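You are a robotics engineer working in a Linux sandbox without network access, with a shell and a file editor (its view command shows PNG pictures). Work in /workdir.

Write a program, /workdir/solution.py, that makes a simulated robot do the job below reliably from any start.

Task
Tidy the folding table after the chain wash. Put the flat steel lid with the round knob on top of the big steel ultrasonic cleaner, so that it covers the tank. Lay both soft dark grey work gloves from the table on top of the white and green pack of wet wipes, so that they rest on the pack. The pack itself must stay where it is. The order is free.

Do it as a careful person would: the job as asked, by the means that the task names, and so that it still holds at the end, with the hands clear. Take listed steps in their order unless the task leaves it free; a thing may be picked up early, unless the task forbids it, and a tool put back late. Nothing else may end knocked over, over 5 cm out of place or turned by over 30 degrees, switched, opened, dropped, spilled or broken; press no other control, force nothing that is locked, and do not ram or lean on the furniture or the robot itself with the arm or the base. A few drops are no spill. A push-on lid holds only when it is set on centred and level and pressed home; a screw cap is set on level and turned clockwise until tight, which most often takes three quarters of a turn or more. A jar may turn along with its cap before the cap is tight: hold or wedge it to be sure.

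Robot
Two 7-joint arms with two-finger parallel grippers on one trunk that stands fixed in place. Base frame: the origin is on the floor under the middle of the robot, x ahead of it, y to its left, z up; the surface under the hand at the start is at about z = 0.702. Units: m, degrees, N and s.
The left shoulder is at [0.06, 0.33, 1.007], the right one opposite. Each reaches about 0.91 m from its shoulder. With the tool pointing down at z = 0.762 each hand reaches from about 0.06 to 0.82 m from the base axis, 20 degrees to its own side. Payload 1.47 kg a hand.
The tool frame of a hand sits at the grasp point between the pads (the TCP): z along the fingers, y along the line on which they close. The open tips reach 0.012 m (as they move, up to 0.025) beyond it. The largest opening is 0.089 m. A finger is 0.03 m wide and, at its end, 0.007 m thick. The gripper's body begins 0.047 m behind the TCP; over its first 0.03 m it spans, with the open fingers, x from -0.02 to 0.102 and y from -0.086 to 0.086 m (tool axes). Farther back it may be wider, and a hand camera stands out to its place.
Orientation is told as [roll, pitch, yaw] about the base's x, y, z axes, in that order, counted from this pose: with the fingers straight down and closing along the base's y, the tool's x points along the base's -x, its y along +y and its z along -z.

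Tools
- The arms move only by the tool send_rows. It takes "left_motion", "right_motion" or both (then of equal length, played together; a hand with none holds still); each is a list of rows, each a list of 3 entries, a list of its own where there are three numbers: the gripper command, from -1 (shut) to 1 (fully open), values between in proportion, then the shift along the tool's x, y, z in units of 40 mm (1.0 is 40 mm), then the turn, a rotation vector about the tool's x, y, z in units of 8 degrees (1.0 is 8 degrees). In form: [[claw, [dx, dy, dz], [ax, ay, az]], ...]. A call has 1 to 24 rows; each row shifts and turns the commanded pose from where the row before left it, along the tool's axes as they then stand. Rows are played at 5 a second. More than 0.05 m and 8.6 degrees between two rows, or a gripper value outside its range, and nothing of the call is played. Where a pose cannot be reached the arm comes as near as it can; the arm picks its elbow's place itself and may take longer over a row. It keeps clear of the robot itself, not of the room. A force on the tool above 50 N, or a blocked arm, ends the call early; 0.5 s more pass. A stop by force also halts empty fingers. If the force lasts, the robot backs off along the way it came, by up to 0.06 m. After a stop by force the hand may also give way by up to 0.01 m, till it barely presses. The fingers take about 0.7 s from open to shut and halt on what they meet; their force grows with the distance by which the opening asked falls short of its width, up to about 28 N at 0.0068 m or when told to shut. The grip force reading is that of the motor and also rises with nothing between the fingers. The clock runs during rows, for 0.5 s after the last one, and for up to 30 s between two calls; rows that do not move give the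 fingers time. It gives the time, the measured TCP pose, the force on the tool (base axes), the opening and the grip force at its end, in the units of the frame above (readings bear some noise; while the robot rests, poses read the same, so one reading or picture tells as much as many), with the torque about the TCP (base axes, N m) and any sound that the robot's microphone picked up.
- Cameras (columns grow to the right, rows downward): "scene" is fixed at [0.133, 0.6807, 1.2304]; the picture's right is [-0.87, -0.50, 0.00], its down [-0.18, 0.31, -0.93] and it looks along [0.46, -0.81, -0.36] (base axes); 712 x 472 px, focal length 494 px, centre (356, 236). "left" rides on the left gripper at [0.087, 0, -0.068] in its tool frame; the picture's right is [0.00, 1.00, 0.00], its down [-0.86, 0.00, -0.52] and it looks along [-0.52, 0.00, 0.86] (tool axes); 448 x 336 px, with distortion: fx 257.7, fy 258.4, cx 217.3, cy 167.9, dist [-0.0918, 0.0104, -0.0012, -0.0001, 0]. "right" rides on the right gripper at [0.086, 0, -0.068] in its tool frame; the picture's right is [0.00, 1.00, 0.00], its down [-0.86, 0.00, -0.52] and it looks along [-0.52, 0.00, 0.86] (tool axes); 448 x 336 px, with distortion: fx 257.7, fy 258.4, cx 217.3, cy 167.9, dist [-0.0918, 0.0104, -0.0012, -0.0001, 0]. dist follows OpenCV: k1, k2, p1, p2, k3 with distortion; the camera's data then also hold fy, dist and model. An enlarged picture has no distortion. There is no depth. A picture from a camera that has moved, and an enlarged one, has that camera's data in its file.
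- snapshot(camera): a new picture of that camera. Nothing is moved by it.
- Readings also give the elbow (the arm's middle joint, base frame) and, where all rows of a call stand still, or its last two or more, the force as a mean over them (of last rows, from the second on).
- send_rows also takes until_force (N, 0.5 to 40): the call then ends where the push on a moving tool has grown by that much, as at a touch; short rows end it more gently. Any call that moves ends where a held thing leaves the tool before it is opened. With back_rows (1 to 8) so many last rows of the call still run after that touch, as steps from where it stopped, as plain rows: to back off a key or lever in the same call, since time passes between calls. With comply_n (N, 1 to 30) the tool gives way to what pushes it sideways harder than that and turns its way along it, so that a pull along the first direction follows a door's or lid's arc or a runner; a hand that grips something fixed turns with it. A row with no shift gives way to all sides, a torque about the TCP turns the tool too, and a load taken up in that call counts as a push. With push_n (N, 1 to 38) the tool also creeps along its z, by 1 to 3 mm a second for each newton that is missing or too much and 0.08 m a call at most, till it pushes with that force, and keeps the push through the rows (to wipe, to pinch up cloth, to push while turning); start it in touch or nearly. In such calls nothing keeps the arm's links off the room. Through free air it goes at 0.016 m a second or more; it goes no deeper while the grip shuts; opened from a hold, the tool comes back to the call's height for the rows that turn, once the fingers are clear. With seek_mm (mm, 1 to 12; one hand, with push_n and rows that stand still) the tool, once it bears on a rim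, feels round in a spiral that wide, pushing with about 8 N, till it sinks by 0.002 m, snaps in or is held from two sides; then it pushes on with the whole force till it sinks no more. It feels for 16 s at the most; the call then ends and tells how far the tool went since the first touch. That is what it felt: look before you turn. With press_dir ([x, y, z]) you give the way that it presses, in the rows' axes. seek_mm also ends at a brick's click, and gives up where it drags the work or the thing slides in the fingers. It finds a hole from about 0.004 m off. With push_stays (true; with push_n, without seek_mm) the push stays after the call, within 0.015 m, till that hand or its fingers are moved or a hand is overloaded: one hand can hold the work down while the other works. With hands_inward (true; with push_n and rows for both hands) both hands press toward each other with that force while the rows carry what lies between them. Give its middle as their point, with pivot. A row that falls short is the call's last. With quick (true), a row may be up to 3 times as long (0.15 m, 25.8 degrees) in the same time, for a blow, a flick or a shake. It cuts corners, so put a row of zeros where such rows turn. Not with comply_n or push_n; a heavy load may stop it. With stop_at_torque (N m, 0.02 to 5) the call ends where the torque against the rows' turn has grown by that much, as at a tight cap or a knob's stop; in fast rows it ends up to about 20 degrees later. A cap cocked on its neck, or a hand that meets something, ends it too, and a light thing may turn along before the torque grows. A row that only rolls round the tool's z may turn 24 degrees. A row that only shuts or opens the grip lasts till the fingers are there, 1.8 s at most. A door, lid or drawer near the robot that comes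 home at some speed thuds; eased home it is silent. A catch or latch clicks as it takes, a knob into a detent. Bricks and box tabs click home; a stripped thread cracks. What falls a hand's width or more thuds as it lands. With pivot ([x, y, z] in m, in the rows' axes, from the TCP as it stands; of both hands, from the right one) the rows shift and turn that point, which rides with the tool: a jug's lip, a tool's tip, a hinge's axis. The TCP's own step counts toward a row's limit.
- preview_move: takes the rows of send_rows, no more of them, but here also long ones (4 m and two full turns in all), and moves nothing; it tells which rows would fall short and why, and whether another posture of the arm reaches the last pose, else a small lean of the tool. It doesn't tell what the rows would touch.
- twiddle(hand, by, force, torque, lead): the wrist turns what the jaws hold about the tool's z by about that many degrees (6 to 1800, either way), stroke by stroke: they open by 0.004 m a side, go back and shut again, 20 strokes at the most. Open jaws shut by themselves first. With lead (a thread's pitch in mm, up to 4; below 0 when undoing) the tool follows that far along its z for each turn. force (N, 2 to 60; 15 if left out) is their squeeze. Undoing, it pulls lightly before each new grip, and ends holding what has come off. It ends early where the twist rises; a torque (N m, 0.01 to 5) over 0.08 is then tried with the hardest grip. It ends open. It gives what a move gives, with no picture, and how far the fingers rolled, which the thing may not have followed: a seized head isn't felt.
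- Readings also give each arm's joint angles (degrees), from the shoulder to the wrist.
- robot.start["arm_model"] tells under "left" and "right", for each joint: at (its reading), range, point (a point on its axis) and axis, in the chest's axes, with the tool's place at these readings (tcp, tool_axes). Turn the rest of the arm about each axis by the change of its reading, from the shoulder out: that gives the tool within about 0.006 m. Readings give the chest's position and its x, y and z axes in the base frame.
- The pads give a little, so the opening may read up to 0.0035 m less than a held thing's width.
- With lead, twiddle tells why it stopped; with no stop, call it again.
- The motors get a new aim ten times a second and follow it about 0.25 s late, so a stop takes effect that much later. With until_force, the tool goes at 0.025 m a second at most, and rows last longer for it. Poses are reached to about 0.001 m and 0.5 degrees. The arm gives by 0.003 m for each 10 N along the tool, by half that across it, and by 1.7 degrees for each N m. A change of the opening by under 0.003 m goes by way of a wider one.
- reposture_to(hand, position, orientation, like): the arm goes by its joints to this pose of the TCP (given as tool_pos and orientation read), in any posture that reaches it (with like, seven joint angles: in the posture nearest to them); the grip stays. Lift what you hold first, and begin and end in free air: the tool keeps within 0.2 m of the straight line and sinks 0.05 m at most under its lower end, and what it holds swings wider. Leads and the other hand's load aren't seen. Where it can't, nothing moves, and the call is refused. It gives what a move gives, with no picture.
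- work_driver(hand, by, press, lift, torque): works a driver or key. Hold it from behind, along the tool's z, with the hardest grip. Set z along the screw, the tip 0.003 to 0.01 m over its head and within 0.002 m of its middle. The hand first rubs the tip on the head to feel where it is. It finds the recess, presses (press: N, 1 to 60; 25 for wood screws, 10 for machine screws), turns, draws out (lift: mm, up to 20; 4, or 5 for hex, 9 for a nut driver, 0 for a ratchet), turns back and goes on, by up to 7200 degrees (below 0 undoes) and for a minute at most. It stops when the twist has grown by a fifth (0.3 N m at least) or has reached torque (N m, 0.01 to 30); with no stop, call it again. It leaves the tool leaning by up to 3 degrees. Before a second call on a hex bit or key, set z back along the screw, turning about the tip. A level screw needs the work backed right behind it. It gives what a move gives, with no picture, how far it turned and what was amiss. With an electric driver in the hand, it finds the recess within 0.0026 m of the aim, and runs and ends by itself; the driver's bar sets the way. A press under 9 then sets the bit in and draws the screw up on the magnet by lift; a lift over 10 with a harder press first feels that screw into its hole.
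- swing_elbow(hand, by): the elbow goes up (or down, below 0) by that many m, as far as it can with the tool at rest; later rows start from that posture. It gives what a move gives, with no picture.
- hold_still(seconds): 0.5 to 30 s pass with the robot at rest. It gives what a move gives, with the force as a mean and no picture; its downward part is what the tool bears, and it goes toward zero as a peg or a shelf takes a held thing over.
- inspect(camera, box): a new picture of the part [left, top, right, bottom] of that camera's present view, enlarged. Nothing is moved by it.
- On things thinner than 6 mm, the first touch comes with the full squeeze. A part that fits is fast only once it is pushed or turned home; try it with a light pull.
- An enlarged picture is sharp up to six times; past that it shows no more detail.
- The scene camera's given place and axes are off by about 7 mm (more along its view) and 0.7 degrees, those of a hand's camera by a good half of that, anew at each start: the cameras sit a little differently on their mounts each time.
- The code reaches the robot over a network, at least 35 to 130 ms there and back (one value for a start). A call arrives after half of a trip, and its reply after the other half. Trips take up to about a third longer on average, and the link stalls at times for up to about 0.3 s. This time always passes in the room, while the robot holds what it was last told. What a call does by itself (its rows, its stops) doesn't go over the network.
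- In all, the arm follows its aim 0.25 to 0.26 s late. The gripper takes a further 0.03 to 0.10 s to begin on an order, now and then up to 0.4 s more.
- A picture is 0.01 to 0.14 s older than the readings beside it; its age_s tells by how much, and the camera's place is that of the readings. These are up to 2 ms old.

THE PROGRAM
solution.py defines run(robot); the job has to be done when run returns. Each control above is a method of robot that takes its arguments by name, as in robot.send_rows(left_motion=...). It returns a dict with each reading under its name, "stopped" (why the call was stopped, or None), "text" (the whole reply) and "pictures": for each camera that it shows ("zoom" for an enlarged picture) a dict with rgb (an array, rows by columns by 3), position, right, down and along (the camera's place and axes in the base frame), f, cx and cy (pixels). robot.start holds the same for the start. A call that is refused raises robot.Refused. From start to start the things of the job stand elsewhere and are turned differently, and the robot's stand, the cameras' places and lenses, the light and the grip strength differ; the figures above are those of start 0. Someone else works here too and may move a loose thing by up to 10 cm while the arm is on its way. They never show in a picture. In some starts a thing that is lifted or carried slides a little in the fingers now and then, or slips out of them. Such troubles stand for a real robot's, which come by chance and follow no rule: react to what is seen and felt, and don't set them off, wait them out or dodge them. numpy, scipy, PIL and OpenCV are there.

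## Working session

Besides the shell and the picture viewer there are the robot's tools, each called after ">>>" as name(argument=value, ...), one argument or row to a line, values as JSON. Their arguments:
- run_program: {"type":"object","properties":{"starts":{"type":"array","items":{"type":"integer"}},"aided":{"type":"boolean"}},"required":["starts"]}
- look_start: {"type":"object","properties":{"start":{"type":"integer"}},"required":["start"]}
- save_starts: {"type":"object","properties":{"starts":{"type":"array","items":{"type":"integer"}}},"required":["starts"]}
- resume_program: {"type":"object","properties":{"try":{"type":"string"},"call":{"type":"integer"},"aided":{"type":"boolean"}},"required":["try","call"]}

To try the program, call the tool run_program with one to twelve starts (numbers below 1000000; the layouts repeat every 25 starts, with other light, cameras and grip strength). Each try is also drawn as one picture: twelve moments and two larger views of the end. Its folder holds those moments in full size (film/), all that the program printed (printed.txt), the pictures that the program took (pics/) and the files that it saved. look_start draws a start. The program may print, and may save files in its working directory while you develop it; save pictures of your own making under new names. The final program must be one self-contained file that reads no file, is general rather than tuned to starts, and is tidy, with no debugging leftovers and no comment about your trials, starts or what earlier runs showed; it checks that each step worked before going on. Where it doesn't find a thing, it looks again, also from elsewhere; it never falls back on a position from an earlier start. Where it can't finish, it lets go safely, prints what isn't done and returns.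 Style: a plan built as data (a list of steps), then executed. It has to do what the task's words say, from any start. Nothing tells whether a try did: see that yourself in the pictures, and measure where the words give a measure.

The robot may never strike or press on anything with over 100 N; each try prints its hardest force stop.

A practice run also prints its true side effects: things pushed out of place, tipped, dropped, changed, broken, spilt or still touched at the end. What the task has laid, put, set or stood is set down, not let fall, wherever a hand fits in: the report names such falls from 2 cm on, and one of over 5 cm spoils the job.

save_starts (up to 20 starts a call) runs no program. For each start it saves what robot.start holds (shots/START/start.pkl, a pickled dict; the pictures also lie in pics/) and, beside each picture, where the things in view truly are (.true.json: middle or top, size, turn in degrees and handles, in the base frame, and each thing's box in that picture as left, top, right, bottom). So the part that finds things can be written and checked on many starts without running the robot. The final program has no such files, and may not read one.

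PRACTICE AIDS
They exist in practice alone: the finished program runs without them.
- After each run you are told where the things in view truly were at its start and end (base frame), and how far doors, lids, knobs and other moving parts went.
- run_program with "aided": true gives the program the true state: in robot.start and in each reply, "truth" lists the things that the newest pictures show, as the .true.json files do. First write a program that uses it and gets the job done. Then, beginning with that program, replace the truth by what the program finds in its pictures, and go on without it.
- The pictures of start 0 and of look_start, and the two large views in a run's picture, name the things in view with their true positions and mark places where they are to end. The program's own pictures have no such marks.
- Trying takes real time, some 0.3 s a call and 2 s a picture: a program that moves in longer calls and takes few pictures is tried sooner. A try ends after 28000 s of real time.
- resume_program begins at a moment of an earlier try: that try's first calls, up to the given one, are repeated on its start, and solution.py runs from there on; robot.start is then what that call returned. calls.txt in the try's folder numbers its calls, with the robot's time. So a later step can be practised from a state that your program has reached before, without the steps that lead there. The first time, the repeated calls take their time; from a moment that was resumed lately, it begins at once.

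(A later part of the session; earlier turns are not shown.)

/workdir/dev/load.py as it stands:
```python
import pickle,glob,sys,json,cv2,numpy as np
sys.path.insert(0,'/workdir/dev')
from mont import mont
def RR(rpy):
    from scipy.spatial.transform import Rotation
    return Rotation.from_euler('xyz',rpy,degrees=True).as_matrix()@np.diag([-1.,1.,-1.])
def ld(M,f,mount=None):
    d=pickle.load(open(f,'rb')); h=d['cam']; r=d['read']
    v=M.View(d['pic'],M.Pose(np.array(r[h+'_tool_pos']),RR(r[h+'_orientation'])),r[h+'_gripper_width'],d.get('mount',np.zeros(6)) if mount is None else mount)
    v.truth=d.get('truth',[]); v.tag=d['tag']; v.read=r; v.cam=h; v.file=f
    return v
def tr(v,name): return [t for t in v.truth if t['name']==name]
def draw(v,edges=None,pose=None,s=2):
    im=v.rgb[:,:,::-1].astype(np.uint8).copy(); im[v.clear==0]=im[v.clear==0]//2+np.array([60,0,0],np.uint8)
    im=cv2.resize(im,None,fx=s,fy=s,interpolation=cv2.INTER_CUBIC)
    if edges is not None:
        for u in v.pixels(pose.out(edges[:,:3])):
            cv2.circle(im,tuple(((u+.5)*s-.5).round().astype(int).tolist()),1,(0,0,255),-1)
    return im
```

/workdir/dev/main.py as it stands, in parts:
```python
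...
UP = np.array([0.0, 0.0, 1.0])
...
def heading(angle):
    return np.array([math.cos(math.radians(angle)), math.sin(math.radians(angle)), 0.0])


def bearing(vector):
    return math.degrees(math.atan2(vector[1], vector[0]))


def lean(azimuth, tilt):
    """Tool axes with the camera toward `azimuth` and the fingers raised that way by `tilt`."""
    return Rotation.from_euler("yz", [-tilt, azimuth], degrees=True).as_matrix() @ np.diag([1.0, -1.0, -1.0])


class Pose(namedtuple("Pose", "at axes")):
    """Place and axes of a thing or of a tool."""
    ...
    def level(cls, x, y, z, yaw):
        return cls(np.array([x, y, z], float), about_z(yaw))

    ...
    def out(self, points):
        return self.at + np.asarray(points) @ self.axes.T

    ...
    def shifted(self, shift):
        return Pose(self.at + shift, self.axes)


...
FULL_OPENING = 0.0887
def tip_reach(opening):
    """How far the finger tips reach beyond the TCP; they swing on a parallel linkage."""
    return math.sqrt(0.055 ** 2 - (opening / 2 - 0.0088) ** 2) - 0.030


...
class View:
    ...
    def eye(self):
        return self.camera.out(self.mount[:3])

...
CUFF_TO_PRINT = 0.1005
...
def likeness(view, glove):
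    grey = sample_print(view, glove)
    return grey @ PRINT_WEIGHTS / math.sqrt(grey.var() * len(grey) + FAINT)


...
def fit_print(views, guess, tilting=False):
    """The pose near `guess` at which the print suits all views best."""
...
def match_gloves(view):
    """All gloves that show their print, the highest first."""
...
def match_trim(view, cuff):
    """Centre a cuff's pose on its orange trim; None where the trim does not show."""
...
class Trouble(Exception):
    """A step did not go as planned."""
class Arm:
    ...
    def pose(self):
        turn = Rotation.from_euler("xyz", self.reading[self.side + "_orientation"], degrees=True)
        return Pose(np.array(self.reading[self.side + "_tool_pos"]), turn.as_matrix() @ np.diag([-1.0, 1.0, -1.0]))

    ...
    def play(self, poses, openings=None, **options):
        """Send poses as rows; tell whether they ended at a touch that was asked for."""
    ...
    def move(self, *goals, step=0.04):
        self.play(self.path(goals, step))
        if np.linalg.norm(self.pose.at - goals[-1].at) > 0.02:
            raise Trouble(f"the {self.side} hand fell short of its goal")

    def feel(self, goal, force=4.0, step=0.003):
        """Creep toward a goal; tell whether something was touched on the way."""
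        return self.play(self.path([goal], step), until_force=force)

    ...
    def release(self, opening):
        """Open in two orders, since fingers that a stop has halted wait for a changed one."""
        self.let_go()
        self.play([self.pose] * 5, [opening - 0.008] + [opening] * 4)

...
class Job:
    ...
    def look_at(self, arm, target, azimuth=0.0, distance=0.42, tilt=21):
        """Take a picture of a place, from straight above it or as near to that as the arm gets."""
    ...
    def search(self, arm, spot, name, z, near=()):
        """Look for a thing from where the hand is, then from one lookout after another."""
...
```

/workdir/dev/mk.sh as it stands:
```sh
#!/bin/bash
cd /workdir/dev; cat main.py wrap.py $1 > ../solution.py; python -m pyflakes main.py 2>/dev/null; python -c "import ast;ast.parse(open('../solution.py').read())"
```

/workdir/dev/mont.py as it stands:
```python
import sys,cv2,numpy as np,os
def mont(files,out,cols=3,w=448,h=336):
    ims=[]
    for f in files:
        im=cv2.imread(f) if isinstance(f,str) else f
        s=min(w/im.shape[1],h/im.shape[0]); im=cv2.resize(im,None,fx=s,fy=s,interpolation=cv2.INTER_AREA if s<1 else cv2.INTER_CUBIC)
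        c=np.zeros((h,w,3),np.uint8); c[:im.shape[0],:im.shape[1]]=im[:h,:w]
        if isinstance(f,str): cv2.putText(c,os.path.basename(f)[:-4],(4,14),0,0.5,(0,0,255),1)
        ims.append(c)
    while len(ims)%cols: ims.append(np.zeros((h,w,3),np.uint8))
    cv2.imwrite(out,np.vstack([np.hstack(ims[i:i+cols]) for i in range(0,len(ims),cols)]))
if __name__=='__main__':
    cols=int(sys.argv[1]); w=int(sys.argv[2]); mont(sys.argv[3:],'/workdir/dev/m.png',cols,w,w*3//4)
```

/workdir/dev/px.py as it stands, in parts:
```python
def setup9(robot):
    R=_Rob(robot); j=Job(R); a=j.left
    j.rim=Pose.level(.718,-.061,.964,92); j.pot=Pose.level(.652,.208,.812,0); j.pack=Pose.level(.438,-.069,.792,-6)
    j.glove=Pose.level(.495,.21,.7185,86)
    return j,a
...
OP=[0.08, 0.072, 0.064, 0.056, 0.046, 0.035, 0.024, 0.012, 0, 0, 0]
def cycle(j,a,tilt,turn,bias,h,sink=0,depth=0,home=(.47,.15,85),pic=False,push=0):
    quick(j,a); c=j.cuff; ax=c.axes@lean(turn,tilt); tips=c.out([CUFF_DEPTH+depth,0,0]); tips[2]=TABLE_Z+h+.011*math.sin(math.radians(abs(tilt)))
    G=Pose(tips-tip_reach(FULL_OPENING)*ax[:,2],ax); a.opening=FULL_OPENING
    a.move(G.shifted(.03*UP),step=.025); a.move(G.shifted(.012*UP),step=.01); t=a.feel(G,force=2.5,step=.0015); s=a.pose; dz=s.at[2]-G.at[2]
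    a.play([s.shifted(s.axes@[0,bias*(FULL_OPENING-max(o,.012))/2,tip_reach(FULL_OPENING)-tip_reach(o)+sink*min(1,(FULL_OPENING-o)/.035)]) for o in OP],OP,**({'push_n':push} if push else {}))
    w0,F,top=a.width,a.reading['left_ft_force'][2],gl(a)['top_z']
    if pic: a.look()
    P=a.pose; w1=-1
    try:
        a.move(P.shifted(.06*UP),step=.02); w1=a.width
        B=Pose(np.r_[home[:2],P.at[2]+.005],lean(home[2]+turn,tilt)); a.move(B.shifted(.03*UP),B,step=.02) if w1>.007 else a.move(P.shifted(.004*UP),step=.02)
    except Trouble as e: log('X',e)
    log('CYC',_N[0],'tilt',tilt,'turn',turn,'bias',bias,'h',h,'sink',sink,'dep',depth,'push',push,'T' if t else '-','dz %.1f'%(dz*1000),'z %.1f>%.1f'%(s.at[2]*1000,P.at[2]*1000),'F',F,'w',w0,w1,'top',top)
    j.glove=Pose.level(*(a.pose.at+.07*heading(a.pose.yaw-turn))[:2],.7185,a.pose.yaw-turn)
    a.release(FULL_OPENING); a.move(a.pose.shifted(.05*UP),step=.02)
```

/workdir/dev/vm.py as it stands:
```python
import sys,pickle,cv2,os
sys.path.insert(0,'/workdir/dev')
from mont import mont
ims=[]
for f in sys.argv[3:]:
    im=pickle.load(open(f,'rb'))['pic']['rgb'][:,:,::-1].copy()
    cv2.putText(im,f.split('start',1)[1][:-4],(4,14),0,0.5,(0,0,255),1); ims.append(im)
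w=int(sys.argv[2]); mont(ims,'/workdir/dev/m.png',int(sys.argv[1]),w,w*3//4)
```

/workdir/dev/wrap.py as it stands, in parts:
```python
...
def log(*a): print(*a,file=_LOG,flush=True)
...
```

```bash
cd /workdir/dev; grep -E "^CYC|^X" ../runs/023_start9/log.txt | cut -c1-150
```

```text
CYC 1 tilt 0 turn 0 bias 0 h -0.005 sink 0 dep 0 push 0 T dz 5.5 z 714.5>727.4 F 0.3 w 0.0128 0.0128 top 0.737
CYC 2 tilt 0 turn 0 bias -1 h -0.005 sink 0 dep 0 push 0 T dz 5.4 z 714.4>727.2 F -0.5 w 0.0123 0.0123 top 0.738
CYC 3 tilt 10 turn 0 bias 0 h -0.005 sink 0 dep 0 push 0 T dz 6.0 z 716.7>729.4 F 3.3 w 0.0184 0.0027 top 0.72
CYC 4 tilt 10 turn 0 bias -1 h -0.005 sink 0 dep 0 push 0 T dz 6.2 z 716.9>730.2 F 2.8 w 0.0185 0.0026 top 0.721
CYC 5 tilt 10 turn -10 bias -1 h -0.005 sink 0 dep 0 push 0 T dz 6.3 z 717.0>729.6 F 0.0 w 0.0122 0.0122 top 0.766
CYC 6 tilt 0 turn -10 bias -1 h -0.005 sink 0 dep 0 push 0 T dz 6.4 z 715.4>728.0 F 2.0 w 0.0109 0.0109 top 0.794
CYC 7 tilt 5 turn 0 bias 1 h -0.005 sink 0 dep 0 push 0 T dz 5.8 z 715.7>729.0 F -0.9 w 0.0121 0.0121 top 0.74
CYC 8 tilt -5 turn 5 bias 0 h -0.005 sink 0 dep 0 push 0 T dz 5.8 z 715.7>728.6 F 0.5 w 0.0122 0.0122 top 0.738
CYC 9 tilt 0 turn 0 bias 0 h -0.005 sink 0 dep 0 push 0 T dz 5.2 z 714.2>727.7 F 0.9 w 0.0185 0.0125 top 0.721
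CYC 10 tilt 20 turn 0 bias 0 h -0.005 sink 0 dep 0 push 0 T dz 6.7 z 718.7>739.7 F 19.0 w 0.0062 0.0036 top 0.746
CYC 11 tilt 0 turn 0 bias 0 h -0.005 sink 0.002 dep 0 push 0 T dz 5.4 z 714.4>727.2 F 6.5 w 0.0131 0.0131 top 0.738
CYC 12 tilt 0 turn 0 bias -1 h -0.005 sink 0.002 dep 0 push 0 T dz 5.4 z 714.4>727.1 F 5.7 w 0.0121 0.0121 top 0.737
CYC 13 tilt 10 turn 0 bias 0 h -0.005 sink 0.002 dep 0 push 0 T dz 6.1 z 716.8>729.4 F 5.2 w 0.0185 0.0026 top 0.72
CYC 14 tilt 10 turn 0 bias -1 h -0.005 sink 0.002 dep 0 push 0 T dz 6.3 z 717.0>729.3 F 8.0 w 0.0187 0.0028 top 0.72
CYC 15 tilt 10 turn -10 bias -1 h -0.005 sink 0.002 dep 0 push 0 T dz 6.3 z 717.0>729.4 F 6.8 w 0.0124 0.0124 top 0.765
CYC 16 tilt 0 turn -10 bias -1 h -0.005 sink 0.002 dep 0 push 0 T dz 5.7 z 714.7>727.1 F 5.3 w 0.0111 0.0111 top 0.794
CYC 17 tilt 5 turn 0 bias 1 h -0.005 sink 0.002 dep 0 push 0 T dz 5.9 z 715.8>728.3 F 5.6 w 0.0127 0.0125 top 0.741
CYC 18 tilt -5 turn 5 bias 0 h -0.005 sink 0.002 dep 0 push 0 T dz 5.6 z 715.5>728.4 F 4.1 w 0.0127 0.0126 top 0.739
CYC 19 tilt 0 turn 0 bias 0 h -0.005 sink 0.002 dep 0 push 0 T dz 5.4 z 714.4>727.2 F 4.9 w 0.0124 0.0124 top 0.738
CYC 20 tilt 20 turn 0 bias 0 h -0.005 sink 0.002 dep 0 push 0 T dz 6.9 z 718.9>738.9 F 19.7 w 0.0074 0.0058 top 0.744
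CYC 21 tilt 0 turn 0 bias 0 h -0.005 sink 0 dep 0 push 4 T dz 5.3 z 714.3>727.3 F 3.1 w 0.0133 0.0133 top 0.738
CYC 22 tilt 0 turn 0 bias -1 h -0.005 sink 0 dep 0 push 4 T dz 5.2 z 714.2>727.1 F 5.8 w 0.0124 0.013 top 0.737
CYC 23 tilt 10 turn 0 bias 0 h -0.005 sink 0 dep 0 push 4 T dz 6.3 z 717.0>729.4 F 5.9 w 0.0188 0.0033 top 0.72
CYC 24 tilt 10 turn 0 bias -1 h -0.005 sink 0 dep 0 push 4 T dz 6.1 z 716.8>729.5 F 5.1 w 0.0183 0.0133 top 0.722
CYC 25 tilt 10 turn -10 bias -1 h -0.005 sink 0 dep 0 push 4 T dz 6.0 z 716.7>729.4 F 4.4 w 0.0116 0.0116 top 0.772
CYC 26 tilt 0 turn -10 bias -1 h -0.005 sink 0 dep 0 push 4 T dz 5.8 z 714.8>727.2 F 5.2 w 0.0108 0.0108 top 0.794
CYC 27 tilt 5 turn 0 bias 1 h -0.005 sink 0 dep 0 push 4 T dz 5.6 z 715.5>728.4 F 6.2 w 0.0129 0.0126 top 0.74
CYC 28 tilt -5 turn 5 bias 0 h -0.005 sink 0 dep 0 push 4 T dz 5.8 z 715.7>728.4 F 3.9 w 0.0129 0.0125 top 0.739
CYC 29 tilt 0 turn 0 bias 0 h -0.005 sink 0 dep 0 push 4 T dz 5.4 z 714.4>727.2 F 2.8 w 0.0129 0.0125 top 0.739
CYC 30 tilt 20 turn 0 bias 0 h -0.005 sink 0 dep 0 push 4 T dz 7.1 z 719.1>740.4 F 16.5 w 0.006 0.0033 top 0.747
```

```bash
cd /workdir/dev; cat > t17.py <<'E'
import main as M, glob, re, numpy as np, sys
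from load import *
for d in sys.argv[1:]:
    fs=sorted(glob.glob(d+'/v*.pkl'),key=lambda f:int(re.search(r'/v(\d+)_',f).group(1)))
    for i,f in enumerate(fs):
        if 'grasp_glove' in f:
            vs=[ld(M,g) for g in fs[i-2:i]]; v=ld(M,f)
            tool=M.Pose(np.array(v.read['left_tool_pos']),RR(v.read['left_orientation']))
            gl=[g for g in M.match_gloves(vs[-1]) if np.linalg.norm((g.at-tool.at)[:2])<0.11]
            if not gl: print(f,'none'); continue
            g=M.fit_print(vs,gl[0]); h=M.fit_print([v],g); k=M.fit_print(vs+[v],g); g0=[x for x in M.match_gloves(vs[0]) if np.linalg.norm((x.at-tool.at)[:2])<0.11][0]; g1=M.fit_print(vs,g0)
            z=lambda p:round(p.at[2]*1000,1)
            print(f[8:],'single',z(g0),z(gl[0]),'two',z(g),z(g1),'%.2f %.2f'%tuple(M.likeness(u,g) for u in vs),'close',z(h),'all',z(k),'mount',np.round(v.mount*1000,1), 'base %.3f'%np.linalg.norm(vs[0].eye-vs[1].eye))
E
python t17.py ../runs/021_*
```

```text
021_start10/v37_grasp_glove.pkl single 739.1 736.6 two 741.2 740.7 0.89 0.86 close 734.5 all 737.0 mount [-1.7 -1.2 -2.  -0.1  2.1 -2.7] base 0.070
021_start10/v42_grasp_glove.pkl single 738.1 735.6 two 735.1 735.0 0.90 0.87 close 734.6 all 734.7 mount [-1.7 -1.2 -2.  -0.1  2.1 -2.7] base 0.128
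021_start10/v47_grasp_glove.pkl single 719.4 717.7 two 717.7 717.6 0.90 0.87 close 716.6 all 718.0 mount [-1.7 -1.2 -2.  -0.1  2.1 -2.7] base 0.128
021_start5/v27_grasp_glove.pkl single 737.3 736.4 two 736.9 736.9 0.86 0.84 close 734.5 all 736.7 mount [  1.5  -0.3  -3.6  -0.2   0.2 -10.4] base 0.123
021_start5/v35_grasp_glove.pkl single 718.9 716.4 two 718.2 718.2 0.87 0.84 close 717.0 all 718.0 mount [  1.5  -0.3  -3.6  -0.2   0.2 -10.4] base 0.120
021_start6/v27_grasp_glove.pkl single 740.1 737.9 two 736.4 736.4 0.89 0.87 close 735.3 all 736.2 mount [ 2.7 -1.7  0.3  5.4  6.8  2.3] base 0.121
021_start6/v32_grasp_glove.pkl single 721.2 718.8 two 718.9 719.0 0.89 0.87 close 718.1 all 718.7 mount [ 2.7 -1.7  0.3  5.4  6.8  2.3] base 0.126
021_start7/v31_grasp_glove.pkl single 737.1 738.1 two 735.9 735.8 0.83 0.81 close 736.7 all 735.4 mount [1.3 1.6 8.3 1.4 3.2 2.1] base 0.115
021_start7/v37_grasp_glove.pkl single 720.9 719.4 two 717.0 717.2 0.84 0.83 close 718.7 all 717.3 mount [1.3 1.6 8.3 1.4 3.2 2.1] base 0.123
021_start8/v31_grasp_glove.pkl single 736.5 737.5 two 735.4 735.4 0.86 0.83 close 735.7 all 735.5 mount [-0.1 -0.1  2.4 -0.9  0.7  5.9] base 0.118
021_start8/v39_grasp_glove.pkl single 720.2 718.1 two 715.8 715.7 0.86 0.84 close 717.2 all 715.9 mount [-0.1 -0.1  2.4 -0.9  0.7  5.9] base 0.110
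021_start9/v27_grasp_glove.pkl single 740.0 737.2 two 735.7 735.6 0.89 0.86 close 734.5 all 735.1 mount [-1.8  3.   2.1 -9.5 -3.6  8.4] base 0.119
021_start9/v32_grasp_glove.pkl single 719.7 719.2 two 717.2 717.3 0.89 0.85 close 717.2 all 717.2 mount [-1.8  3.   2.1 -9.5 -3.6  8.4] base 0.120
```

```bash
cd /workdir/dev; python - <<'E'
t=open('px.py').read()
t=t.replace("w1=a.width\n","w1=a.width; g=gl(a); hang=(round(g['centre'][2]*1000-a.pose.at[2]*1000),round(g['top_z']*1000-a.pose.at[2]*1000))\n").replace("P=a.pose; w1=-1","P=a.pose; w1=-1; hang=0").replace("'top',top)","'top',top,hang)").replace("'dz %.1f'%(dz*1000),","").replace("'h',h,'sink',sink,'dep',depth,'push',push,","'dep',depth,")
open('px.py','w').write(t)
E
cat > px1.py <<'E'
def run(robot):
    j,a=setup9(robot); rng=np.random.default_rng(0)
    for tilt,depth,turn,bias in product((0,-4,-8),(-.007,0,.007),(-5,0,5),(-1,0)):
        cycle(j,a,tilt,turn,bias,-.005,depth=depth)
E
./mk.sh "px.py px1.py"
```

```text
(no output)
```

>>> resume_program(
  try="021_start9",
  call=69,
  aided=true,
)

```text
start 9: the program crashed; ended at 482 s after 222 calls; force stops 0; side effects: none; picture: runs/024_start9/film.png
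truly, at the start (base frame, m): steel lid middle [0.608, -0.349, 0.716], turned -90.0 degrees; cleaner rim top [0.718, -0.061, 0.964], turned -88.0 degrees; work glove middle [0.506, 0.204, 0.726]; wet wipes pack middle [0.436, -0.07, 0.744], turned -6.0 degrees; work glove middle [0.501, 0.212, 0.71]; wipes flap middle [0.445, -0.06, 0.791], turned to -0.0 degrees (shut 0.0, open 150.0); wire dipping basket middle [0.655, 0.209, 0.97], turned -90.0 degrees; time button middle [0.635, -0.125, 0.802], slid to -0.0 (shut 0.0, open 0.002); run button middle [0.634, -0.088, 0.802], slid to -0.0 (shut 0.0, open 0.002); temperature button middle [0.632, -0.031, 0.802], slid to -0.0 (shut 0.0, open 0.002); length of bicycle chain middle [0.456, -0.2, 0.705], turned 0.0 degrees; heat button middle [0.631, 0.007, 0.802], slid to -0.0 (shut 0.0, open 0.002); three chain link middle [0.482, -0.2, 0.705], turned to -0.0 degrees (shut 0.0, open 80.0); twenty-four chain link middle [0.469, -0.247, 0.705], turned to -0.0 degrees (shut 0.0, open 80.0); five chain link middle [0.507, -0.2, 0.705], turned to -0.0 degrees (shut 0.0, open 80.0)
truly, at the end (base frame, m): steel lid middle [0.718, -0.062, 0.977], turned 1.0 degrees; cleaner rim top [0.718, -0.061, 0.964], turned -88.0 degrees; work glove middle [0.419, -0.09, 0.799]; wet wipes pack middle [0.436, -0.07, 0.744], turned -6.0 degrees; work glove middle [0.431, 0.285, 0.771]; melter power button middle [0.572, 0.151, 0.735], slid to -0.0 (shut 0.0, open 0.002); hotter button middle [0.596, 0.124, 0.765], slid to -0.0 (shut 0.0, open 0.002); cooler button middle [0.596, 0.124, 0.733], slid to -0.0 (shut 0.0, open 0.002); dome lid middle [0.655, 0.209, 0.833], turned -90.0 degrees; wire dipping basket middle [0.655, 0.209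, 0.97], turned -90.0 degrees; wipes flap middle [0.445, -0.06, 0.791], turned to -0.0 degrees (shut 0.0, open 150.0); wax melter middle [0.664, 0.208, 0.89], turned -90.0 degrees; ultrasonic cleaner middle [0.719, -0.079, 0.833], turned -88.0 degrees; length of bicycle chain middle [0.456, -0.2, 0.705], turned 0.0 degrees; three chain link middle [0.482, -0.2, 0.705], turned to -0.0 degrees (shut 0.0, open 80.0); five chain link middle [0.507, -0.2, 0.705], turned to -0.0 degrees (shut 0.0, open 80.0)
truly, parts that move: wipes flap turns from 0 (shut) to 150 (open) degrees: -0 at the start, -0 to -0 on the way, -0 at the end; time button slides from 0 (shut) to 2 (open) mm: -0 at the start, -0 to -0 on the way, -0 at the end; run button slides from 0 (shut) to 2 (open) mm: -0 at the start, -0 to -0 on the way, -0 at the end; temperature button slides from 0 (shut) to 2 (open) mm: -0 at the start, -0 to -0 on the way, -0 at the end; heat button slides from 0 (shut) to 2 (open) mm: -0 at the start, -0 to -0 on the way, -0 at the end; three chain link turns from 0 (shut) to 80 (open) degrees: -0 at the start, -0 to -0 on the way, -0 at the end; twenty-four chain link turns from 0 (shut) to 80 (open) degrees: -0 at the start, -0 to -0 on the way, -0 at the end; five chain link turns from 0 (shut) to 80 (open) degrees: -0 at the start, -0 to -0 on the way, -0 at the end
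Traceback (most recent call last):
  File "solution.py", line 1169, in run
    cycle(j,a,tilt,turn,bias,-.005,depth=depth)
    ~~~~~^^^^^^^^^^^^^^^^^^^^^^^^^^^^^^^^^^^^^^
  File "solution.py", line 1152, in cycle
    quick(j,a); c=j.cuff; ax=c.axes@lean(turn,tilt); tips=c.out([CUFF_DEPTH+depth,0,0]); tips[2]=TABLE_Z+h+.011*math.sin(math.radians(abs(tilt)))
    ~~~~~^^^^^
  File "solution.py", line 1146, in quick
    g=[g for g in match_gloves(v) if not j.on_pack(g)][0]
      ~~~~~~~~~~~~~~~~~~~~~~~~~~~~~~~~~~~~~~~~~~~~~~~~^^^
IndexError: list index out of range
```

```bash
cd /workdir/dev; grep -E "^CYC|^X" ../runs/024_start9/log.txt | cut -d' ' -f3- | sed 's/tilt //;s/turn //;s/bias //;s/dep //;s/ z [0-9.>]*//;s/top //' | cut -c1-150
```

```text
0 -5 -1 -0.007 T F 0.5 w 0.012 0.012 0.744 (-23, 16)
0 -5 0 -0.007 T F 0.3 w 0.0118 0.0118 0.739 (-31, 12)
0 0 -1 -0.007 T F 2.6 w 0.0184 0.0058 0.72 (-34, -15)
0 0 0 -0.007 T F 1.8 w 0.0176 0.0052 0.72 (-34, -15)
0 5 -1 -0.007 T F 2.2 w 0.0171 0.0057 0.72 (-31, -9)
0 5 0 -0.007 T F -0.7 w 0.0121 0.0121 0.742 (-28, 15)
0 -5 -1 0 T F -0.5 w 0.0121 0.0121 0.742 (-21, 14)
0 -5 0 0 T F 1.4 w 0.0109 0.0104 0.778 (-5, 47)
0 0 -1 0 T F 0.2 w 0.0157 0.0127 0.733 (-30, 7)
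0 0 0 0 T F 1.8 w 0.0126 0.0126 0.737 (-27, 10)
0 5 -1 0 T F 2.4 w 0.0125 0.0125 0.738 (-28, 11)
0 5 0 0 T F -0.1 w 0.0125 0.012 0.739 (-27, 12)
0 -5 -1 0.007 T F -0.3 w 0.0122 0.0122 0.743 (-20, 14)
0 -5 0 0.007 T F 2.3 w 0.0125 0.0125 0.743 (-19, 14)
0 0 -1 0.007 T F -0.3 w 0.0127 0.0127 0.741 (-23, 13)
0 0 0 0.007 T F -0.1 w 0.0124 0.0124 0.741 (-23, 13)
0 5 -1 0.007 T F 2.5 w 0.012 0.012 0.742 (-21, 15)
0 5 0 0.007 T F 0.4 w 0.0123 0.0123 0.742 (-20, 15)
-4 -5 -1 -0.007 T F 1.7 w 0.011 0.011 0.763 (-17, 26)
-4 -5 0 -0.007 T F 3.4 w 0.012 0.012 0.738 (-33, 10)
-4 0 -1 -0.007 T F 3.2 w 0.018 0.0045 0.72 (-34, -17)
-4 0 0 -0.007 T F 2.8 w 0.018 0.0033 0.72 (-34, -16)
```

```bash
cd /workdir/dev; grep -E "^CYC" ../runs/024_start9/log.txt | grep -oE "z [0-9.>]+" | tr '\n' ' '; tail -12 ../runs/024_start9/log.txt | cut -c1-220; R=/workdir/runs/024_start9; python vm.py 3 448 $(ls $R/v*.pkl | tail -3)
```

```text
z 714.7>727.5 z 714.4>727.1 z 714.4>727.4 z 714.6>727.9 z 714.4>727.7 z 714.5>727.2 z 714.5>727.6 z 715.2>727.5 z 714.2>727.4 z 714.4>727.2 z 714.3>727.2 z 714.3>728.0 z 714.2>727.3 z 714.5>727.3 z 714.3>727.3 z 714.6>727.4 z 714.4>727.1 z 714.3>727.4 z 715.6>728.2 z 715.3>728.3 z 715.4>728.4 z 715.2>728.3   pic 22 look_at 
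   6 t 466.1 [444.7, 151.4, 740.1] [-0.1, -4.0, -93.5] F [-0.1, -0.8, -0.5] w 0.0887  
   2 t 467.1 [446.6, 150.8, 721.5] [-0.1, -4.0, -93.5] F [-0.1, -0.1, 0.0] w 0.0887  
   8 t 468.9 [446.8, 150.7, 715.2] [-0.1, -4.0, -93.5] F [0.0, -0.3, -0.3] w 0.0887 stopped in row 6 (left hand): the force on the tool changed by as much as was asked; the c 
   11 t 472.5 [447.1, 151.4, 728.3] [0.0, -3.8, -93.4] F [-1.0, 0.0, 2.8] w 0.018  [('gl', [453, 228, 710], 0.72)]
   4 t 474.3 [445.0, 152.5, 787.5] [0.1, -3.8, -93.5] F [0.5, 0.1, 0.3] w 0.0033  [('gl', [452, 227, 753], 0.771)]
   3 t 475.5 [453.2, 149.1, 741.5] [0.5, -3.9, -93.5] F [-2.5, 0.8, 20.2] w 0.0033  [('gl', [454, 224, 722], 0.748)]
CYC 22 tilt -4 turn 0 bias 0 dep -0.007 T z 715.2>728.3 F 2.8 w 0.018 0.0033 top 0.72 (-34, -16)
   5 t 479.2 [454.8, 148.9, 747.7] [0.6, -3.9, -93.4] F [-0.4, 0.1, -0.2] w 0.0893  [('gl', [504, 219, 719], 0.756)]
   3 t 480.4 [449.5, 151.6, 782.5] [0.0, -3.8, -93.3] F [-0.9, -0.5, 0.2] w 0.0889  [('gl', [503, 217, 740], 0.792)]
  look_at>travel 3 t 481.5 [455.1, 164.8, 864.8] [-0.1, 1.8, -93.1] F [-0.1, -0.2, 0.1] w 0.0889  [('gl', [478, 244, 799], 0.881)]
  pic 23 look_at [('gl', [449, 271, 781], 0.856)]
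```

View /workdir/dev/m.png

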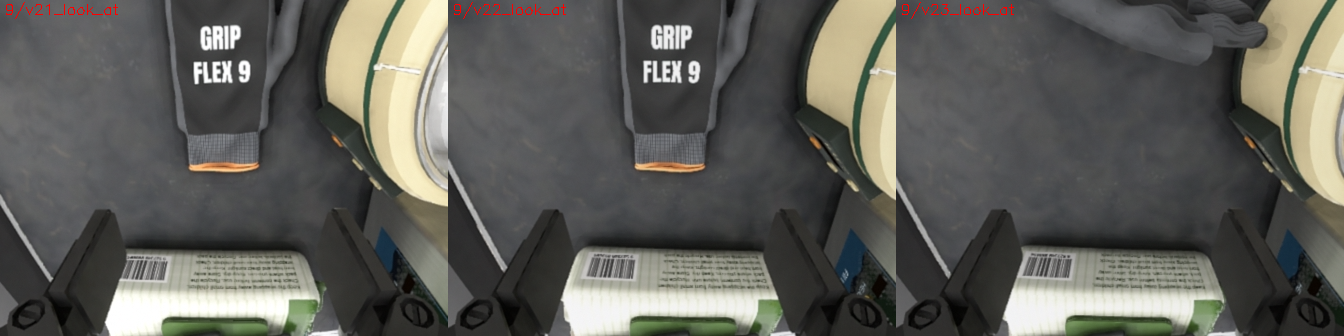

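```bash
cd /workdir/dev; python - <<'E'
t=open('px.py').read()
t=t.replace("    try:\n        a.move(P.shifted(.06","    try:\n        if not .009<w0<.0165 or F>8: raise Trouble('bad')\n        a.move(P.shifted(.06").replace("except Trouble as e: log('X',e)","except Trouble as e: hang=str(e)[:20]").replace("push=0):","push=0,aside=0):").replace("CUFF_DEPTH+depth,0,0]","CUFF_DEPTH+depth,aside,0]").replace("'dep',depth,","'dep',depth,aside,")
open('px.py','w').write(t)
E
cat > px1.py <<'E'
def run(robot):
    j,a=setup9(robot); rng=np.random.default_rng(0)
    for depth,tilt,(turn,bias,aside) in product((.006,.011,.016),(0,-5,5,10),((0,-1,0),(0,0,.003),(-5,-1,-.003),(5,0,0))):
        cycle(j,a,tilt,turn,bias,-.005,depth=depth,aside=aside)
E
./mk.sh "px.py px1.py"
```

```text
(no output)
```

>>> resume_program(
  try="021_start9",
  call=69,
  aided=true,
)

```text
start 9: the program ran to its end; ended at 867 s after 460 calls; force stops 0; side effects: none; picture: runs/025_start9/film.png
truly, at the start (base frame, m): steel lid middle [0.608, -0.349, 0.716], turned -90.0 degrees; cleaner rim top [0.718, -0.061, 0.964], turned -88.0 degrees; work glove middle [0.506, 0.204, 0.726]; wet wipes pack middle [0.436, -0.07, 0.744], turned -6.0 degrees; work glove middle [0.501, 0.212, 0.71]; wipes flap middle [0.445, -0.06, 0.791], turned to -0.0 degrees (shut 0.0, open 150.0); wire dipping basket middle [0.655, 0.209, 0.97], turned -90.0 degrees; time button middle [0.635, -0.125, 0.802], slid to -0.0 (shut 0.0, open 0.002); run button middle [0.634, -0.088, 0.802], slid to -0.0 (shut 0.0, open 0.002); temperature button middle [0.632, -0.031, 0.802], slid to -0.0 (shut 0.0, open 0.002); length of bicycle chain middle [0.456, -0.2, 0.705], turned 0.0 degrees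; heat button middle [0.631, 0.007, 0.802], slid to -0.0 (shut 0.0, open 0.002); three chain link middle [0.482, -0.2, 0.705], turned to -0.0 degrees (shut 0.0, open 80.0); twenty-four chain link middle [0.469, -0.247, 0.705], turned to -0.0 degrees (shut 0.0, open 80.0); five chain link middle [0.507, -0.2, 0.705], turned to -0.0 degrees (shut 0.0, open 80.0)
truly, at the end (base frame, m): steel lid middle [0.718, -0.062, 0.977], turned 1.0 degrees; cleaner rim top [0.718, -0.061, 0.964], turned -88.0 degrees; work glove middle [0.419, -0.09, 0.799]; wet wipes pack middle [0.436, -0.07, 0.744], turned -6.0 degrees; work glove middle [0.478, 0.206, 0.71]; melter power button middle [0.572, 0.151, 0.735], slid to -0.0 (shut 0.0, open 0.002); hotter button middle [0.596, 0.124, 0.765], slid to -0.0 (shut 0.0, open 0.002); cooler button middle [0.596, 0.124, 0.733], slid to -0.0 (shut 0.0, open 0.002); wax melter middle [0.664, 0.208, 0.89], turned -90.0 degrees; dome lid middle [0.655, 0.209, 0.833], turned -90.0 degrees; wipes flap middle [0.445, -0.06, 0.791], turned to -0.0 degrees (shut 0.0, open 150.0); wire dipping basket middle [0.655, 0.209, 0.97], turned -90.0 degrees; ultrasonic cleaner middle [0.719, -0.079, 0.833], turned -88.0 degrees; length of bicycle chain middle [0.456, -0.2, 0.705], turned 0.0 degrees; three chain link middle [0.482, -0.2, 0.705], turned to -0.0 degrees (shut 0.0, open 80.0); five chain link middle [0.507, -0.2, 0.705], turned to -0.0 degrees (shut 0.0, open 80.0)
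truly, parts that move: wipes flap turns from 0 (shut) to 150 (open) degrees: -0 at the start, -0 to -0 on the way, -0 at the end; time button slides from 0 (shut) to 2 (open) mm: -0 at the start, -0 to -0 on the way, -0 at the end; run button slides from 0 (shut) to 2 (open) mm: -0 at the start, -0 to -0 on the way, -0 at the end; temperature button slides from 0 (shut) to 2 (open) mm: -0 at the start, -0 to -0 on the way, -0 at the end; heat button slides from 0 (shut) to 2 (open) mm: -0 at the start, -0 to -0 on the way, -0 at the end; three chain link turns from 0 (shut) to 80 (open) degrees: -0 at the start, -0 to -0 on the way, -0 at the end; twenty-four chain link turns from 0 (shut) to 80 (open) degrees: -0 at the start, -0 to -0 on the way, -0 at the end; five chain link turns from 0 (shut) to 80 (open) degrees: -0 at the start, -0 to -0 on the way, -0 at the end
```

```bash
cd /workdir/dev; grep -E "^CYC|^X" ../runs/025_start9/log.txt | cut -d' ' -f3- | sed 's/tilt //;s/turn //;s/bias //;s/dep //;s/>[0-9.]*//;s/top //' | cut -c1-150
```

```text
0 0 -1 0.006 0 T z 714.7 F 0.4 w 0.0122 0.0122 0.74 (-24, 12)
0 0 0 0.006 0.003 T z 714.6 F 3.4 w 0.0123 0.0123 0.741 (-22, 13)
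0 -5 -1 0.006 -0.003 T z 717.6 F 3.0 w 0.0117 0.0117 0.763 (-11, 34)
0 5 0 0.006 0 T z 714.3 F 2.0 w 0.0127 0.0124 0.742 (-21, 15)
-5 0 -1 0.006 0 T z 715.5 F 0.2 w 0.0133 0.0133 0.739 (-26, 10)
-5 0 0 0.006 0.003 T z 715.8 F 1.0 w 0.0127 0.0127 0.741 (-25, 12)
-5 -5 -1 0.006 -0.003 T z 718.7 F 2.1 w 0.012 0.012 0.759 (-14, 27)
-5 5 0 0.006 0 T z 715.5 F 0.1 w 0.0122 0.0122 0.742 (-23, 13)
5 0 -1 0.006 0 T z 715.6 F 0.3 w 0.0123 0.0123 0.738 (-27, 9)
5 0 0 0.006 0.003 T z 715.3 F 2.3 w 0.019 -1 0.721 bad
5 -5 -1 0.006 -0.003 T z 716.3 F 3.4 w 0.0114 0.0114 0.764 (-9, 33)
5 5 0 0.006 0 T z 715.7 F 0.8 w 0.0127 0.0127 0.74 (-26, 11)
10 0 -1 0.006 0 T z 716.8 F 2.8 w 0.0187 -1 0.72 bad
10 0 0 0.006 0.003 T z 717.0 F 3.4 w 0.0187 -1 0.721 bad
10 -5 -1 0.006 -0.003 T z 717.1 F 1.3 w 0.0116 0.0116 0.77 (-10, 33)
10 5 0 0.006 0 T z 716.8 F 3.2 w 0.0191 -1 0.721 bad
0 0 -1 0.011 0 T z 714.7 F 6.5 w 0.0128 0.0128 0.742 (-22, 14)
0 0 0 0.011 0.003 T z 714.3 F -0.3 w 0.0125 0.0125 0.742 (-22, 14)
0 -5 -1 0.011 -0.003 T z 715.9 F 1.2 w 0.0114 0.0114 0.772 (-4, 42)
0 5 0 0.011 0 T z 714.6 F 2.3 w 0.0121 0.0121 0.743 (-22, 14)
-5 0 -1 0.011 0 T z 715.6 F 2.7 w 0.0126 0.0126 0.741 (-24, 12)
-5 0 0 0.011 0.003 T z 715.5 F 3.7 w 0.0135 0.0135 0.742 (-23, 14)
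-5 -5 -1 0.011 -0.003 T z 718.2 F 2.5 w 0.012 0.012 0.765 (-10, 34)
-5 5 0 0.011 0 T z 715.6 F 2.7 w 0.0126 0.0126 0.742 (-23, 14)
5 0 -1 0.011 0 T z 715.5 F 2.6 w 0.0123 0.0123 0.743 (-23, 14)
5 0 0 0.011 0.003 T z 715.6 F 3.9 w 0.0125 0.0125 0.743 (-23, 14)
5 -5 -1 0.011 -0.003 T z 715.9 F 2.7 w 0.0122 0.0116 0.777 (-1, 47)
5 5 0 0.011 0 T z 715.9 F 2.3 w 0.0124 0.0122 0.743 (-22, 14)
10 0 -1 0.011 0 T z 716.9 F 3.1 w 0.0191 -1 0.72 bad
10 0 0 0.011 0.003 T z 716.6 F 5.9 w 0.0189 -1 0.723 bad
10 -5 -1 0.011 -0.003 T z 716.9 F 2.9 w 0.0127 0.0124 0.764 (-8, 34)
10 5 0 0.011 0 T z 716.7 F 4.6 w 0.019 -1 0.721 bad
0 0 -1 0.016 0 T z 714.4 F 2.8 w 0.0127 0.0127 0.744 (-20, 16)
0 0 0 0.016 0.003 T z 714.6 F -0.5 w 0.0129 0.0129 0.744 (-21, 16)
0 -5 -1 0.016 -0.003 T z 717.5 F 2.2 w 0.0118 0.0118 0.75 (-13, 19)
0 5 0 0.016 0 T z 714.2 F 3.0 w 0.0134 0.0134 0.742 (-22, 14)
-5 0 -1 0.016 0 T z 715.5 F 2.6 w 0.0121 0.0121 0.743 (-23, 14)
-5 0 0 0.016 0.003 T z 715.8 F 0.8 w 0.0131 0.0129 0.743 (-24, 14)
-5 -5 -1 0.016 -0.003 T z 718.8 F 1.5 w 0.0124 0.0124 0.748 (-16, 17)
-5 5 0 0.016 0 T z 715.7 F 2.8 w 0.0129 0.0129 0.743 (-24, 15)
5 0 -1 0.016 0 T z 715.6 F -0.7 w 0.0122 0.0122 0.739 (-27, 10)
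5 0 0 0.016 0.003 T z 715.6 F 5.0 w 0.0125 0.013 0.745 (-20, 16)
5 -5 -1 0.016 -0.003 T z 717.1 F 0.8 w 0.0118 0.0118 0.752 (-13, 20)
5 5 0 0.016 0 T z 715.6 F 2.5 w 0.013 0.013 0.742 (-24, 13)
10 0 -1 0.016 0 T z 716.8 F 2.9 w 0.0195 -1 0.72 bad
10 0 0 0.016 0.003 T z 716.6 F 3.8 w 0.0199 -1 0.72 bad
10 -5 -1 0.016 -0.003 T z 717.4 F 1.4 w 0.0122 0.0122 0.764 (-8, 31)
10 5 0 0.016 0 T z 716.8 F 2.6 w 0.019 -1 0.72 bad
```

```bash
cd /workdir/dev; sed -n 50,60p ../runs/021_start9/calls.txt | tr '\n' ';'; cat > px2.py <<'E'
def run(robot):
    j,a=setup9(robot); j.glove=Pose.level(.507,.2,.735,81.5); a.mount=np.array([-1.8,3.0,2.1,-9.5,-3.6,8.4])/1000
    for k,(tz,(tilt,bias,depth)) in enumerate(product((.7185,.7165,.7205,.7145,.7225,.7125),((0,0,.038),(0,-1,.038),(-5,-1,.036),(4,-1,.04),(0,-1,.034)))):
        v=j.look_at(a,j.glove.out([-.045,0,0]),j.glove.yaw,.23,2); G=match_gloves(v); g=G[0]
        g=Pose(v.eye+(g.at-v.eye)*(.735-v.eye[2])/(g.at[2]-v.eye[2]),g.axes); j.glove=g
        c=Pose(g.out([-CUFF_TO_PRINT,0,0]),g.axes); c=match_trim(v,c) or c
        ax=c.axes@lean(0,tilt); tips=c.out([depth,0,0]); tips[2]=tz+.014*math.sin(math.radians(abs(tilt)))
        G=Pose(tips-tip_reach(FULL_OPENING)*ax[:,2],ax); a.move(G.shifted(.025*UP),step=.025); t=a.feel(G,force=2.5,step=.002); s=a.pose
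        gs=lambda: sorted([t for t in a.reading['truth'] if t['name']=='work glove'],key=lambda t:-t['top_z'])
        a.play([s.shifted(s.axes@[0,bias*(FULL_OPENING-max(o,.012))/2,tip_reach(FULL_OPENING)-tip_reach(o)]) for o in OP],OP)
        w0,F=a.width,a.reading['left_ft_force'][2]; w1=-1; tops=[x['top_z'] for x in gs()]; P=a.pose
        if .009<w0<.0165 and F<8:
            a.move(P.shifted(.05*UP),step=.02); w1=a.width
        info=[[round(u*1000) for u in x['centre']] for x in gs()]
        low=[x for x in gs() if x['centre'][2]<.716]
        B=Pose(np.r_[s.at[:2],P.at[2]+.005],s.axes)
        if low and w1>0:
            C=np.array(low[0]['corners']); m=C[np.argsort(C[:,1])[:2]].mean(0); d=bearing(C.mean(0)-m)
            B=Pose(np.r_[(m+(depth-.006)*heading(d))[:2],max(P.at[2],.7435)+.005],lean(d,tilt)); a.move(B.shifted(.035*UP),step=.02); a.feel(B,force=2.5)
        else: a.move(B,step=.01)
        log('CYC',k,'tz',tz,tilt,bias,depth,'T' if t else '-','dz %.1f'%((s.at[2]-G.at[2])*1000),'F',F,'w',w0,w1,tops,info)
        j.glove=Pose.level(*(a.pose.at+.063*heading(a.pose.yaw))[:2],.735,a.pose.yaw)
        a.release(FULL_OPENING); a.move(a.pose.shifted(.05*UP),step=.02)
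E
./mk.sh "px.py px2.py"
```

```text
50 84.3 s send_rows;51 84.3 s snapshot;52 87.1 s snapshot;53 91.7 s send_rows;54 91.7 s snapshot;55 94.3 s send_rows;56 94.4 s snapshot;57 97.6 s send_rows;58 101.7 s send_rows;59 101.8 s snapshot;60 105.0 s send_rows;
```

>>> resume_program(
  try="021_start9",
  call=56,
  aided=true,
)

```text
start 9: the program crashed; ended at 278 s after 98 calls; force stops 0; side effects: none; picture: runs/026_start9/film.png
truly, at the start (base frame, m): steel lid middle [0.608, -0.349, 0.716], turned -90.0 degrees; cleaner rim top [0.718, -0.061, 0.964], turned -88.0 degrees; work glove middle [0.506, 0.204, 0.726]; wet wipes pack middle [0.436, -0.07, 0.744], turned -6.0 degrees; work glove middle [0.501, 0.212, 0.71]; wipes flap middle [0.445, -0.06, 0.791], turned to -0.0 degrees (shut 0.0, open 150.0); wire dipping basket middle [0.655, 0.209, 0.97], turned -90.0 degrees; time button middle [0.635, -0.125, 0.802], slid to -0.0 (shut 0.0, open 0.002); run button middle [0.634, -0.088, 0.802], slid to -0.0 (shut 0.0, open 0.002); temperature button middle [0.632, -0.031, 0.802], slid to -0.0 (shut 0.0, open 0.002); length of bicycle chain middle [0.456, -0.2, 0.705], turned 0.0 degrees; heat button middle [0.631, 0.007, 0.802], slid to -0.0 (shut 0.0, open 0.002); three chain link middle [0.482, -0.2, 0.705], turned to -0.0 degrees (shut 0.0, open 80.0); twenty-four chain link middle [0.469, -0.247, 0.705], turned to -0.0 degrees (shut 0.0, open 80.0); five chain link middle [0.507, -0.2, 0.705], turned to -0.0 degrees (shut 0.0, open 80.0)
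truly, at the end (base frame, m): steel lid middle [0.718, -0.062, 0.977], turned 1.0 degrees; cleaner rim top [0.718, -0.061, 0.964], turned -88.0 degrees; work glove middle [0.32, 0.428, 0.15]; wet wipes pack middle [0.436, -0.07, 0.744], turned -6.0 degrees; work glove middle [0.282, 0.442, 0.239]; wire dipping basket middle [0.655, 0.209, 0.97], turned -90.0 degrees; dome lid middle [0.655, 0.209, 0.833], turned -90.0 degrees; wax melter middle [0.664, 0.208, 0.89], turned -90.0 degrees; wipes flap middle [0.445, -0.06, 0.791], turned to -0.0 degrees (shut 0.0, open 150.0)
truly, parts that move: wipes flap turns from 0 (shut) to 150 (open) degrees: -0 at the start, -0 to -0 on the way, -0 at the end; time button slides from 0 (shut) to 2 (open) mm: -0 at the start, -0 to -0 on the way, -0 at the end; run button slides from 0 (shut) to 2 (open) mm: -0 at the start, -0 to -0 on the way, -0 at the end; temperature button slides from 0 (shut) to 2 (open) mm: -0 at the start, -0 to -0 on the way, -0 at the end; heat button slides from 0 (shut) to 2 (open) mm: -0 at the start, -0 to -0 on the way, -0 at the end; three chain link turns from 0 (shut) to 80 (open) degrees: -0 at the start, -0 to -0 on the way, -0 at the end; twenty-four chain link turns from 0 (shut) to 80 (open) degrees: -0 at the start, -0 to -0 on the way, -0 at the end; five chain link turns from 0 (shut) to 80 (open) degrees: -0 at the start, -0 to -0 on the way, -0 at the end
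Traceback (most recent call last):
  File "solution.py", line 1170, in run
    v=j.look_at(a,j.glove.out([-.045,0,0]),j.glove.yaw,.23,2); G=match_gloves(v); g=G[0]
                                                                                    ~^^^
IndexError: list index out of range
```

```bash
cd /workdir/dev; grep -E "^CYC|^X" ../runs/026_start9/log.txt | cut -d' ' -f4- | sed 's/, /,/g' | cut -c1-150
```

```text
0.7185 0 0 0.038 - dz -0.3 F 10.9 w 0.0099 -1 [0.781,0.72] [[506,198,740],[504,213,709]]
0.7185 0 -1 0.038 - dz 1.4 F 0.7 w 0.0132 0.0132 [0.759,0.72] [[465,202,770],[483,218,710]]
0.7185 -5 -1 0.036 - dz 1.8 F -0.2 w 0.0117 0.0117 [0.759,0.72] [[436,216,775],[469,226,710]]
0.7185 4 -1 0.04 - dz 0.5 F 0.1 w 0.0134 0.0134 [0.76,0.72] [[421,227,775],[452,244,710]]
0.7185 0 -1 0.034 - dz 0.7 F 0.2 w 0.0128 0.0128 [0.758,0.72] [[405,257,771],[435,253,710]]
0.7165 0 0 0.038 - dz -0.3 F 2.1 w 0.0128 0.0126 [0.76,0.725] [[422,248,772],[434,258,710]]
0.7165 0 -1 0.038 - dz -1.0 F 4.8 w 0.0136 0.0127 [0.76,0.723] [[393,283,771],[421,274,710]]
0.7165 -5 -1 0.036 - dz 0.2 F 13.8 w 0.0093 -1 [0.771,0.72] [[383,302,738],[396,304,709]]
0.7165 4 -1 0.04 - dz 0.3 F 0.5 w 0.0124 0.0121 [0.762,0.72] [[371,304,776],[399,296,710]]
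0.7165 0 -1 0.034 - dz 0.6 F 5.2 w 0.0135 0.0129 [0.76,0.723] [[359,329,773],[359,359,705]]
```

```bash
cd /workdir/dev; cat > px2.py <<'E'
def pin(j,a,near,z,tz,prof,bias,tilt=0,depth=.038):
    v=j.look_at(a,near.out([-.045,0,0]),near.yaw,.23,2); G=[g for g in match_gloves(v) if np.linalg.norm((g.at-near.at)[:2])<.07]; g=G[0]
    g=Pose(v.eye+(g.at-v.eye)*(z-v.eye[2])/(g.at[2]-v.eye[2]),g.axes)
    c=Pose(g.out([-CUFF_TO_PRINT,0,0]),g.axes); c=match_trim(v,c) or c
    up,sink,lag={'A':(0,0,0),'B':(0,0,1),'C':(.003,.005,1),'D':(0,.003,1)}[prof]
    ax=c.axes@lean(0,tilt); tips=c.out([depth,0,0]); tips[2]=tz+up+.014*math.sin(math.radians(abs(tilt)))
    G=Pose(tips-tip_reach(FULL_OPENING)*ax[:,2],ax); a.move(G.shifted(.02*UP),step=.025); t=a.feel(G,force=2.5,step=.002); s=a.pose
    O=OP if prof=='A' else [.083,.078,.073,.068,.063,.057,.05,.042,.033,.023,.012,0,0,0]; L=([FULL_OPENING]*lag+O)[:len(O)]
    a.play([s.shifted(s.axes@[0,bias*(FULL_OPENING-max(o,.012))/2,tip_reach(FULL_OPENING)-tip_reach(o)+sink*np.clip((.08-o)/.025,0,1)]) for o in L],O)
    gs=sorted([t for t in a.reading['truth'] if t['name']=='work glove' and np.linalg.norm(np.array(t['centre'][:2])-g.at[:2])<.08],key=lambda t:-t['top_z'])
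    w0,F=a.width,a.reading['left_ft_force'][2]; ok=.009<w0<.0165 and F<(9 if z>.73 else 12); P=a.pose
    if ok: a.move(P.shifted(.06*UP),step=.02)
    log('CYC',z,prof,bias,'T' if t else '-','dz %.1f'%((s.at[2]-G.at[2])*1000),'F',F,'w',w0,a.width,[x['top_z'] for x in gs],'' if ok else 'BAD')
    if not ok:
        a.move(P.shifted(.003*UP)); a.release(FULL_OPENING); a.move(a.pose.shifted(.05*UP),step=.02)
        return pin(j,a,Pose(np.r_[(P.at+.063*heading(P.yaw))[:2],z],g.axes),z,tz,prof,0,tilt,depth)
def put(a,x,y,z):
    B=Pose(np.array([x,y,z]),lean(85,0)); a.move(B.shifted(.05*UP),B.shifted(.015*UP),step=.025); a.feel(B,force=2.5); a.release(FULL_OPENING); a.move(a.pose.shifted(.05*UP),step=.02)
    return Pose.level(x+.005,y+.063,z-.013,85)
def run(robot):
    j,a=setup9(robot); near=Pose.level(.507,.2,.735,81.5); a.mount=np.array([-1.8,3.0,2.1,-9.5,-3.6,8.4])/1000
    for k in range(36):
        prof='ABCD'[k%4 if k%8<4 else (k+1)%4]; bias=(-1,0,1,0)[k%2*2+(k//8)%2]; x=(.35,.47)[k%2]
        pin(j,a,near,.735,.7185,prof,bias); put(a,x-.004,.14,.732)
        pin(j,a,near._replace(at=near.at+[.012*bias,.005,-.017]),.7185,.697,'B',0); near=put(a,x,.132,.749)
E
./mk.sh "px.py px2.py"
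```

```text
(no output)
```

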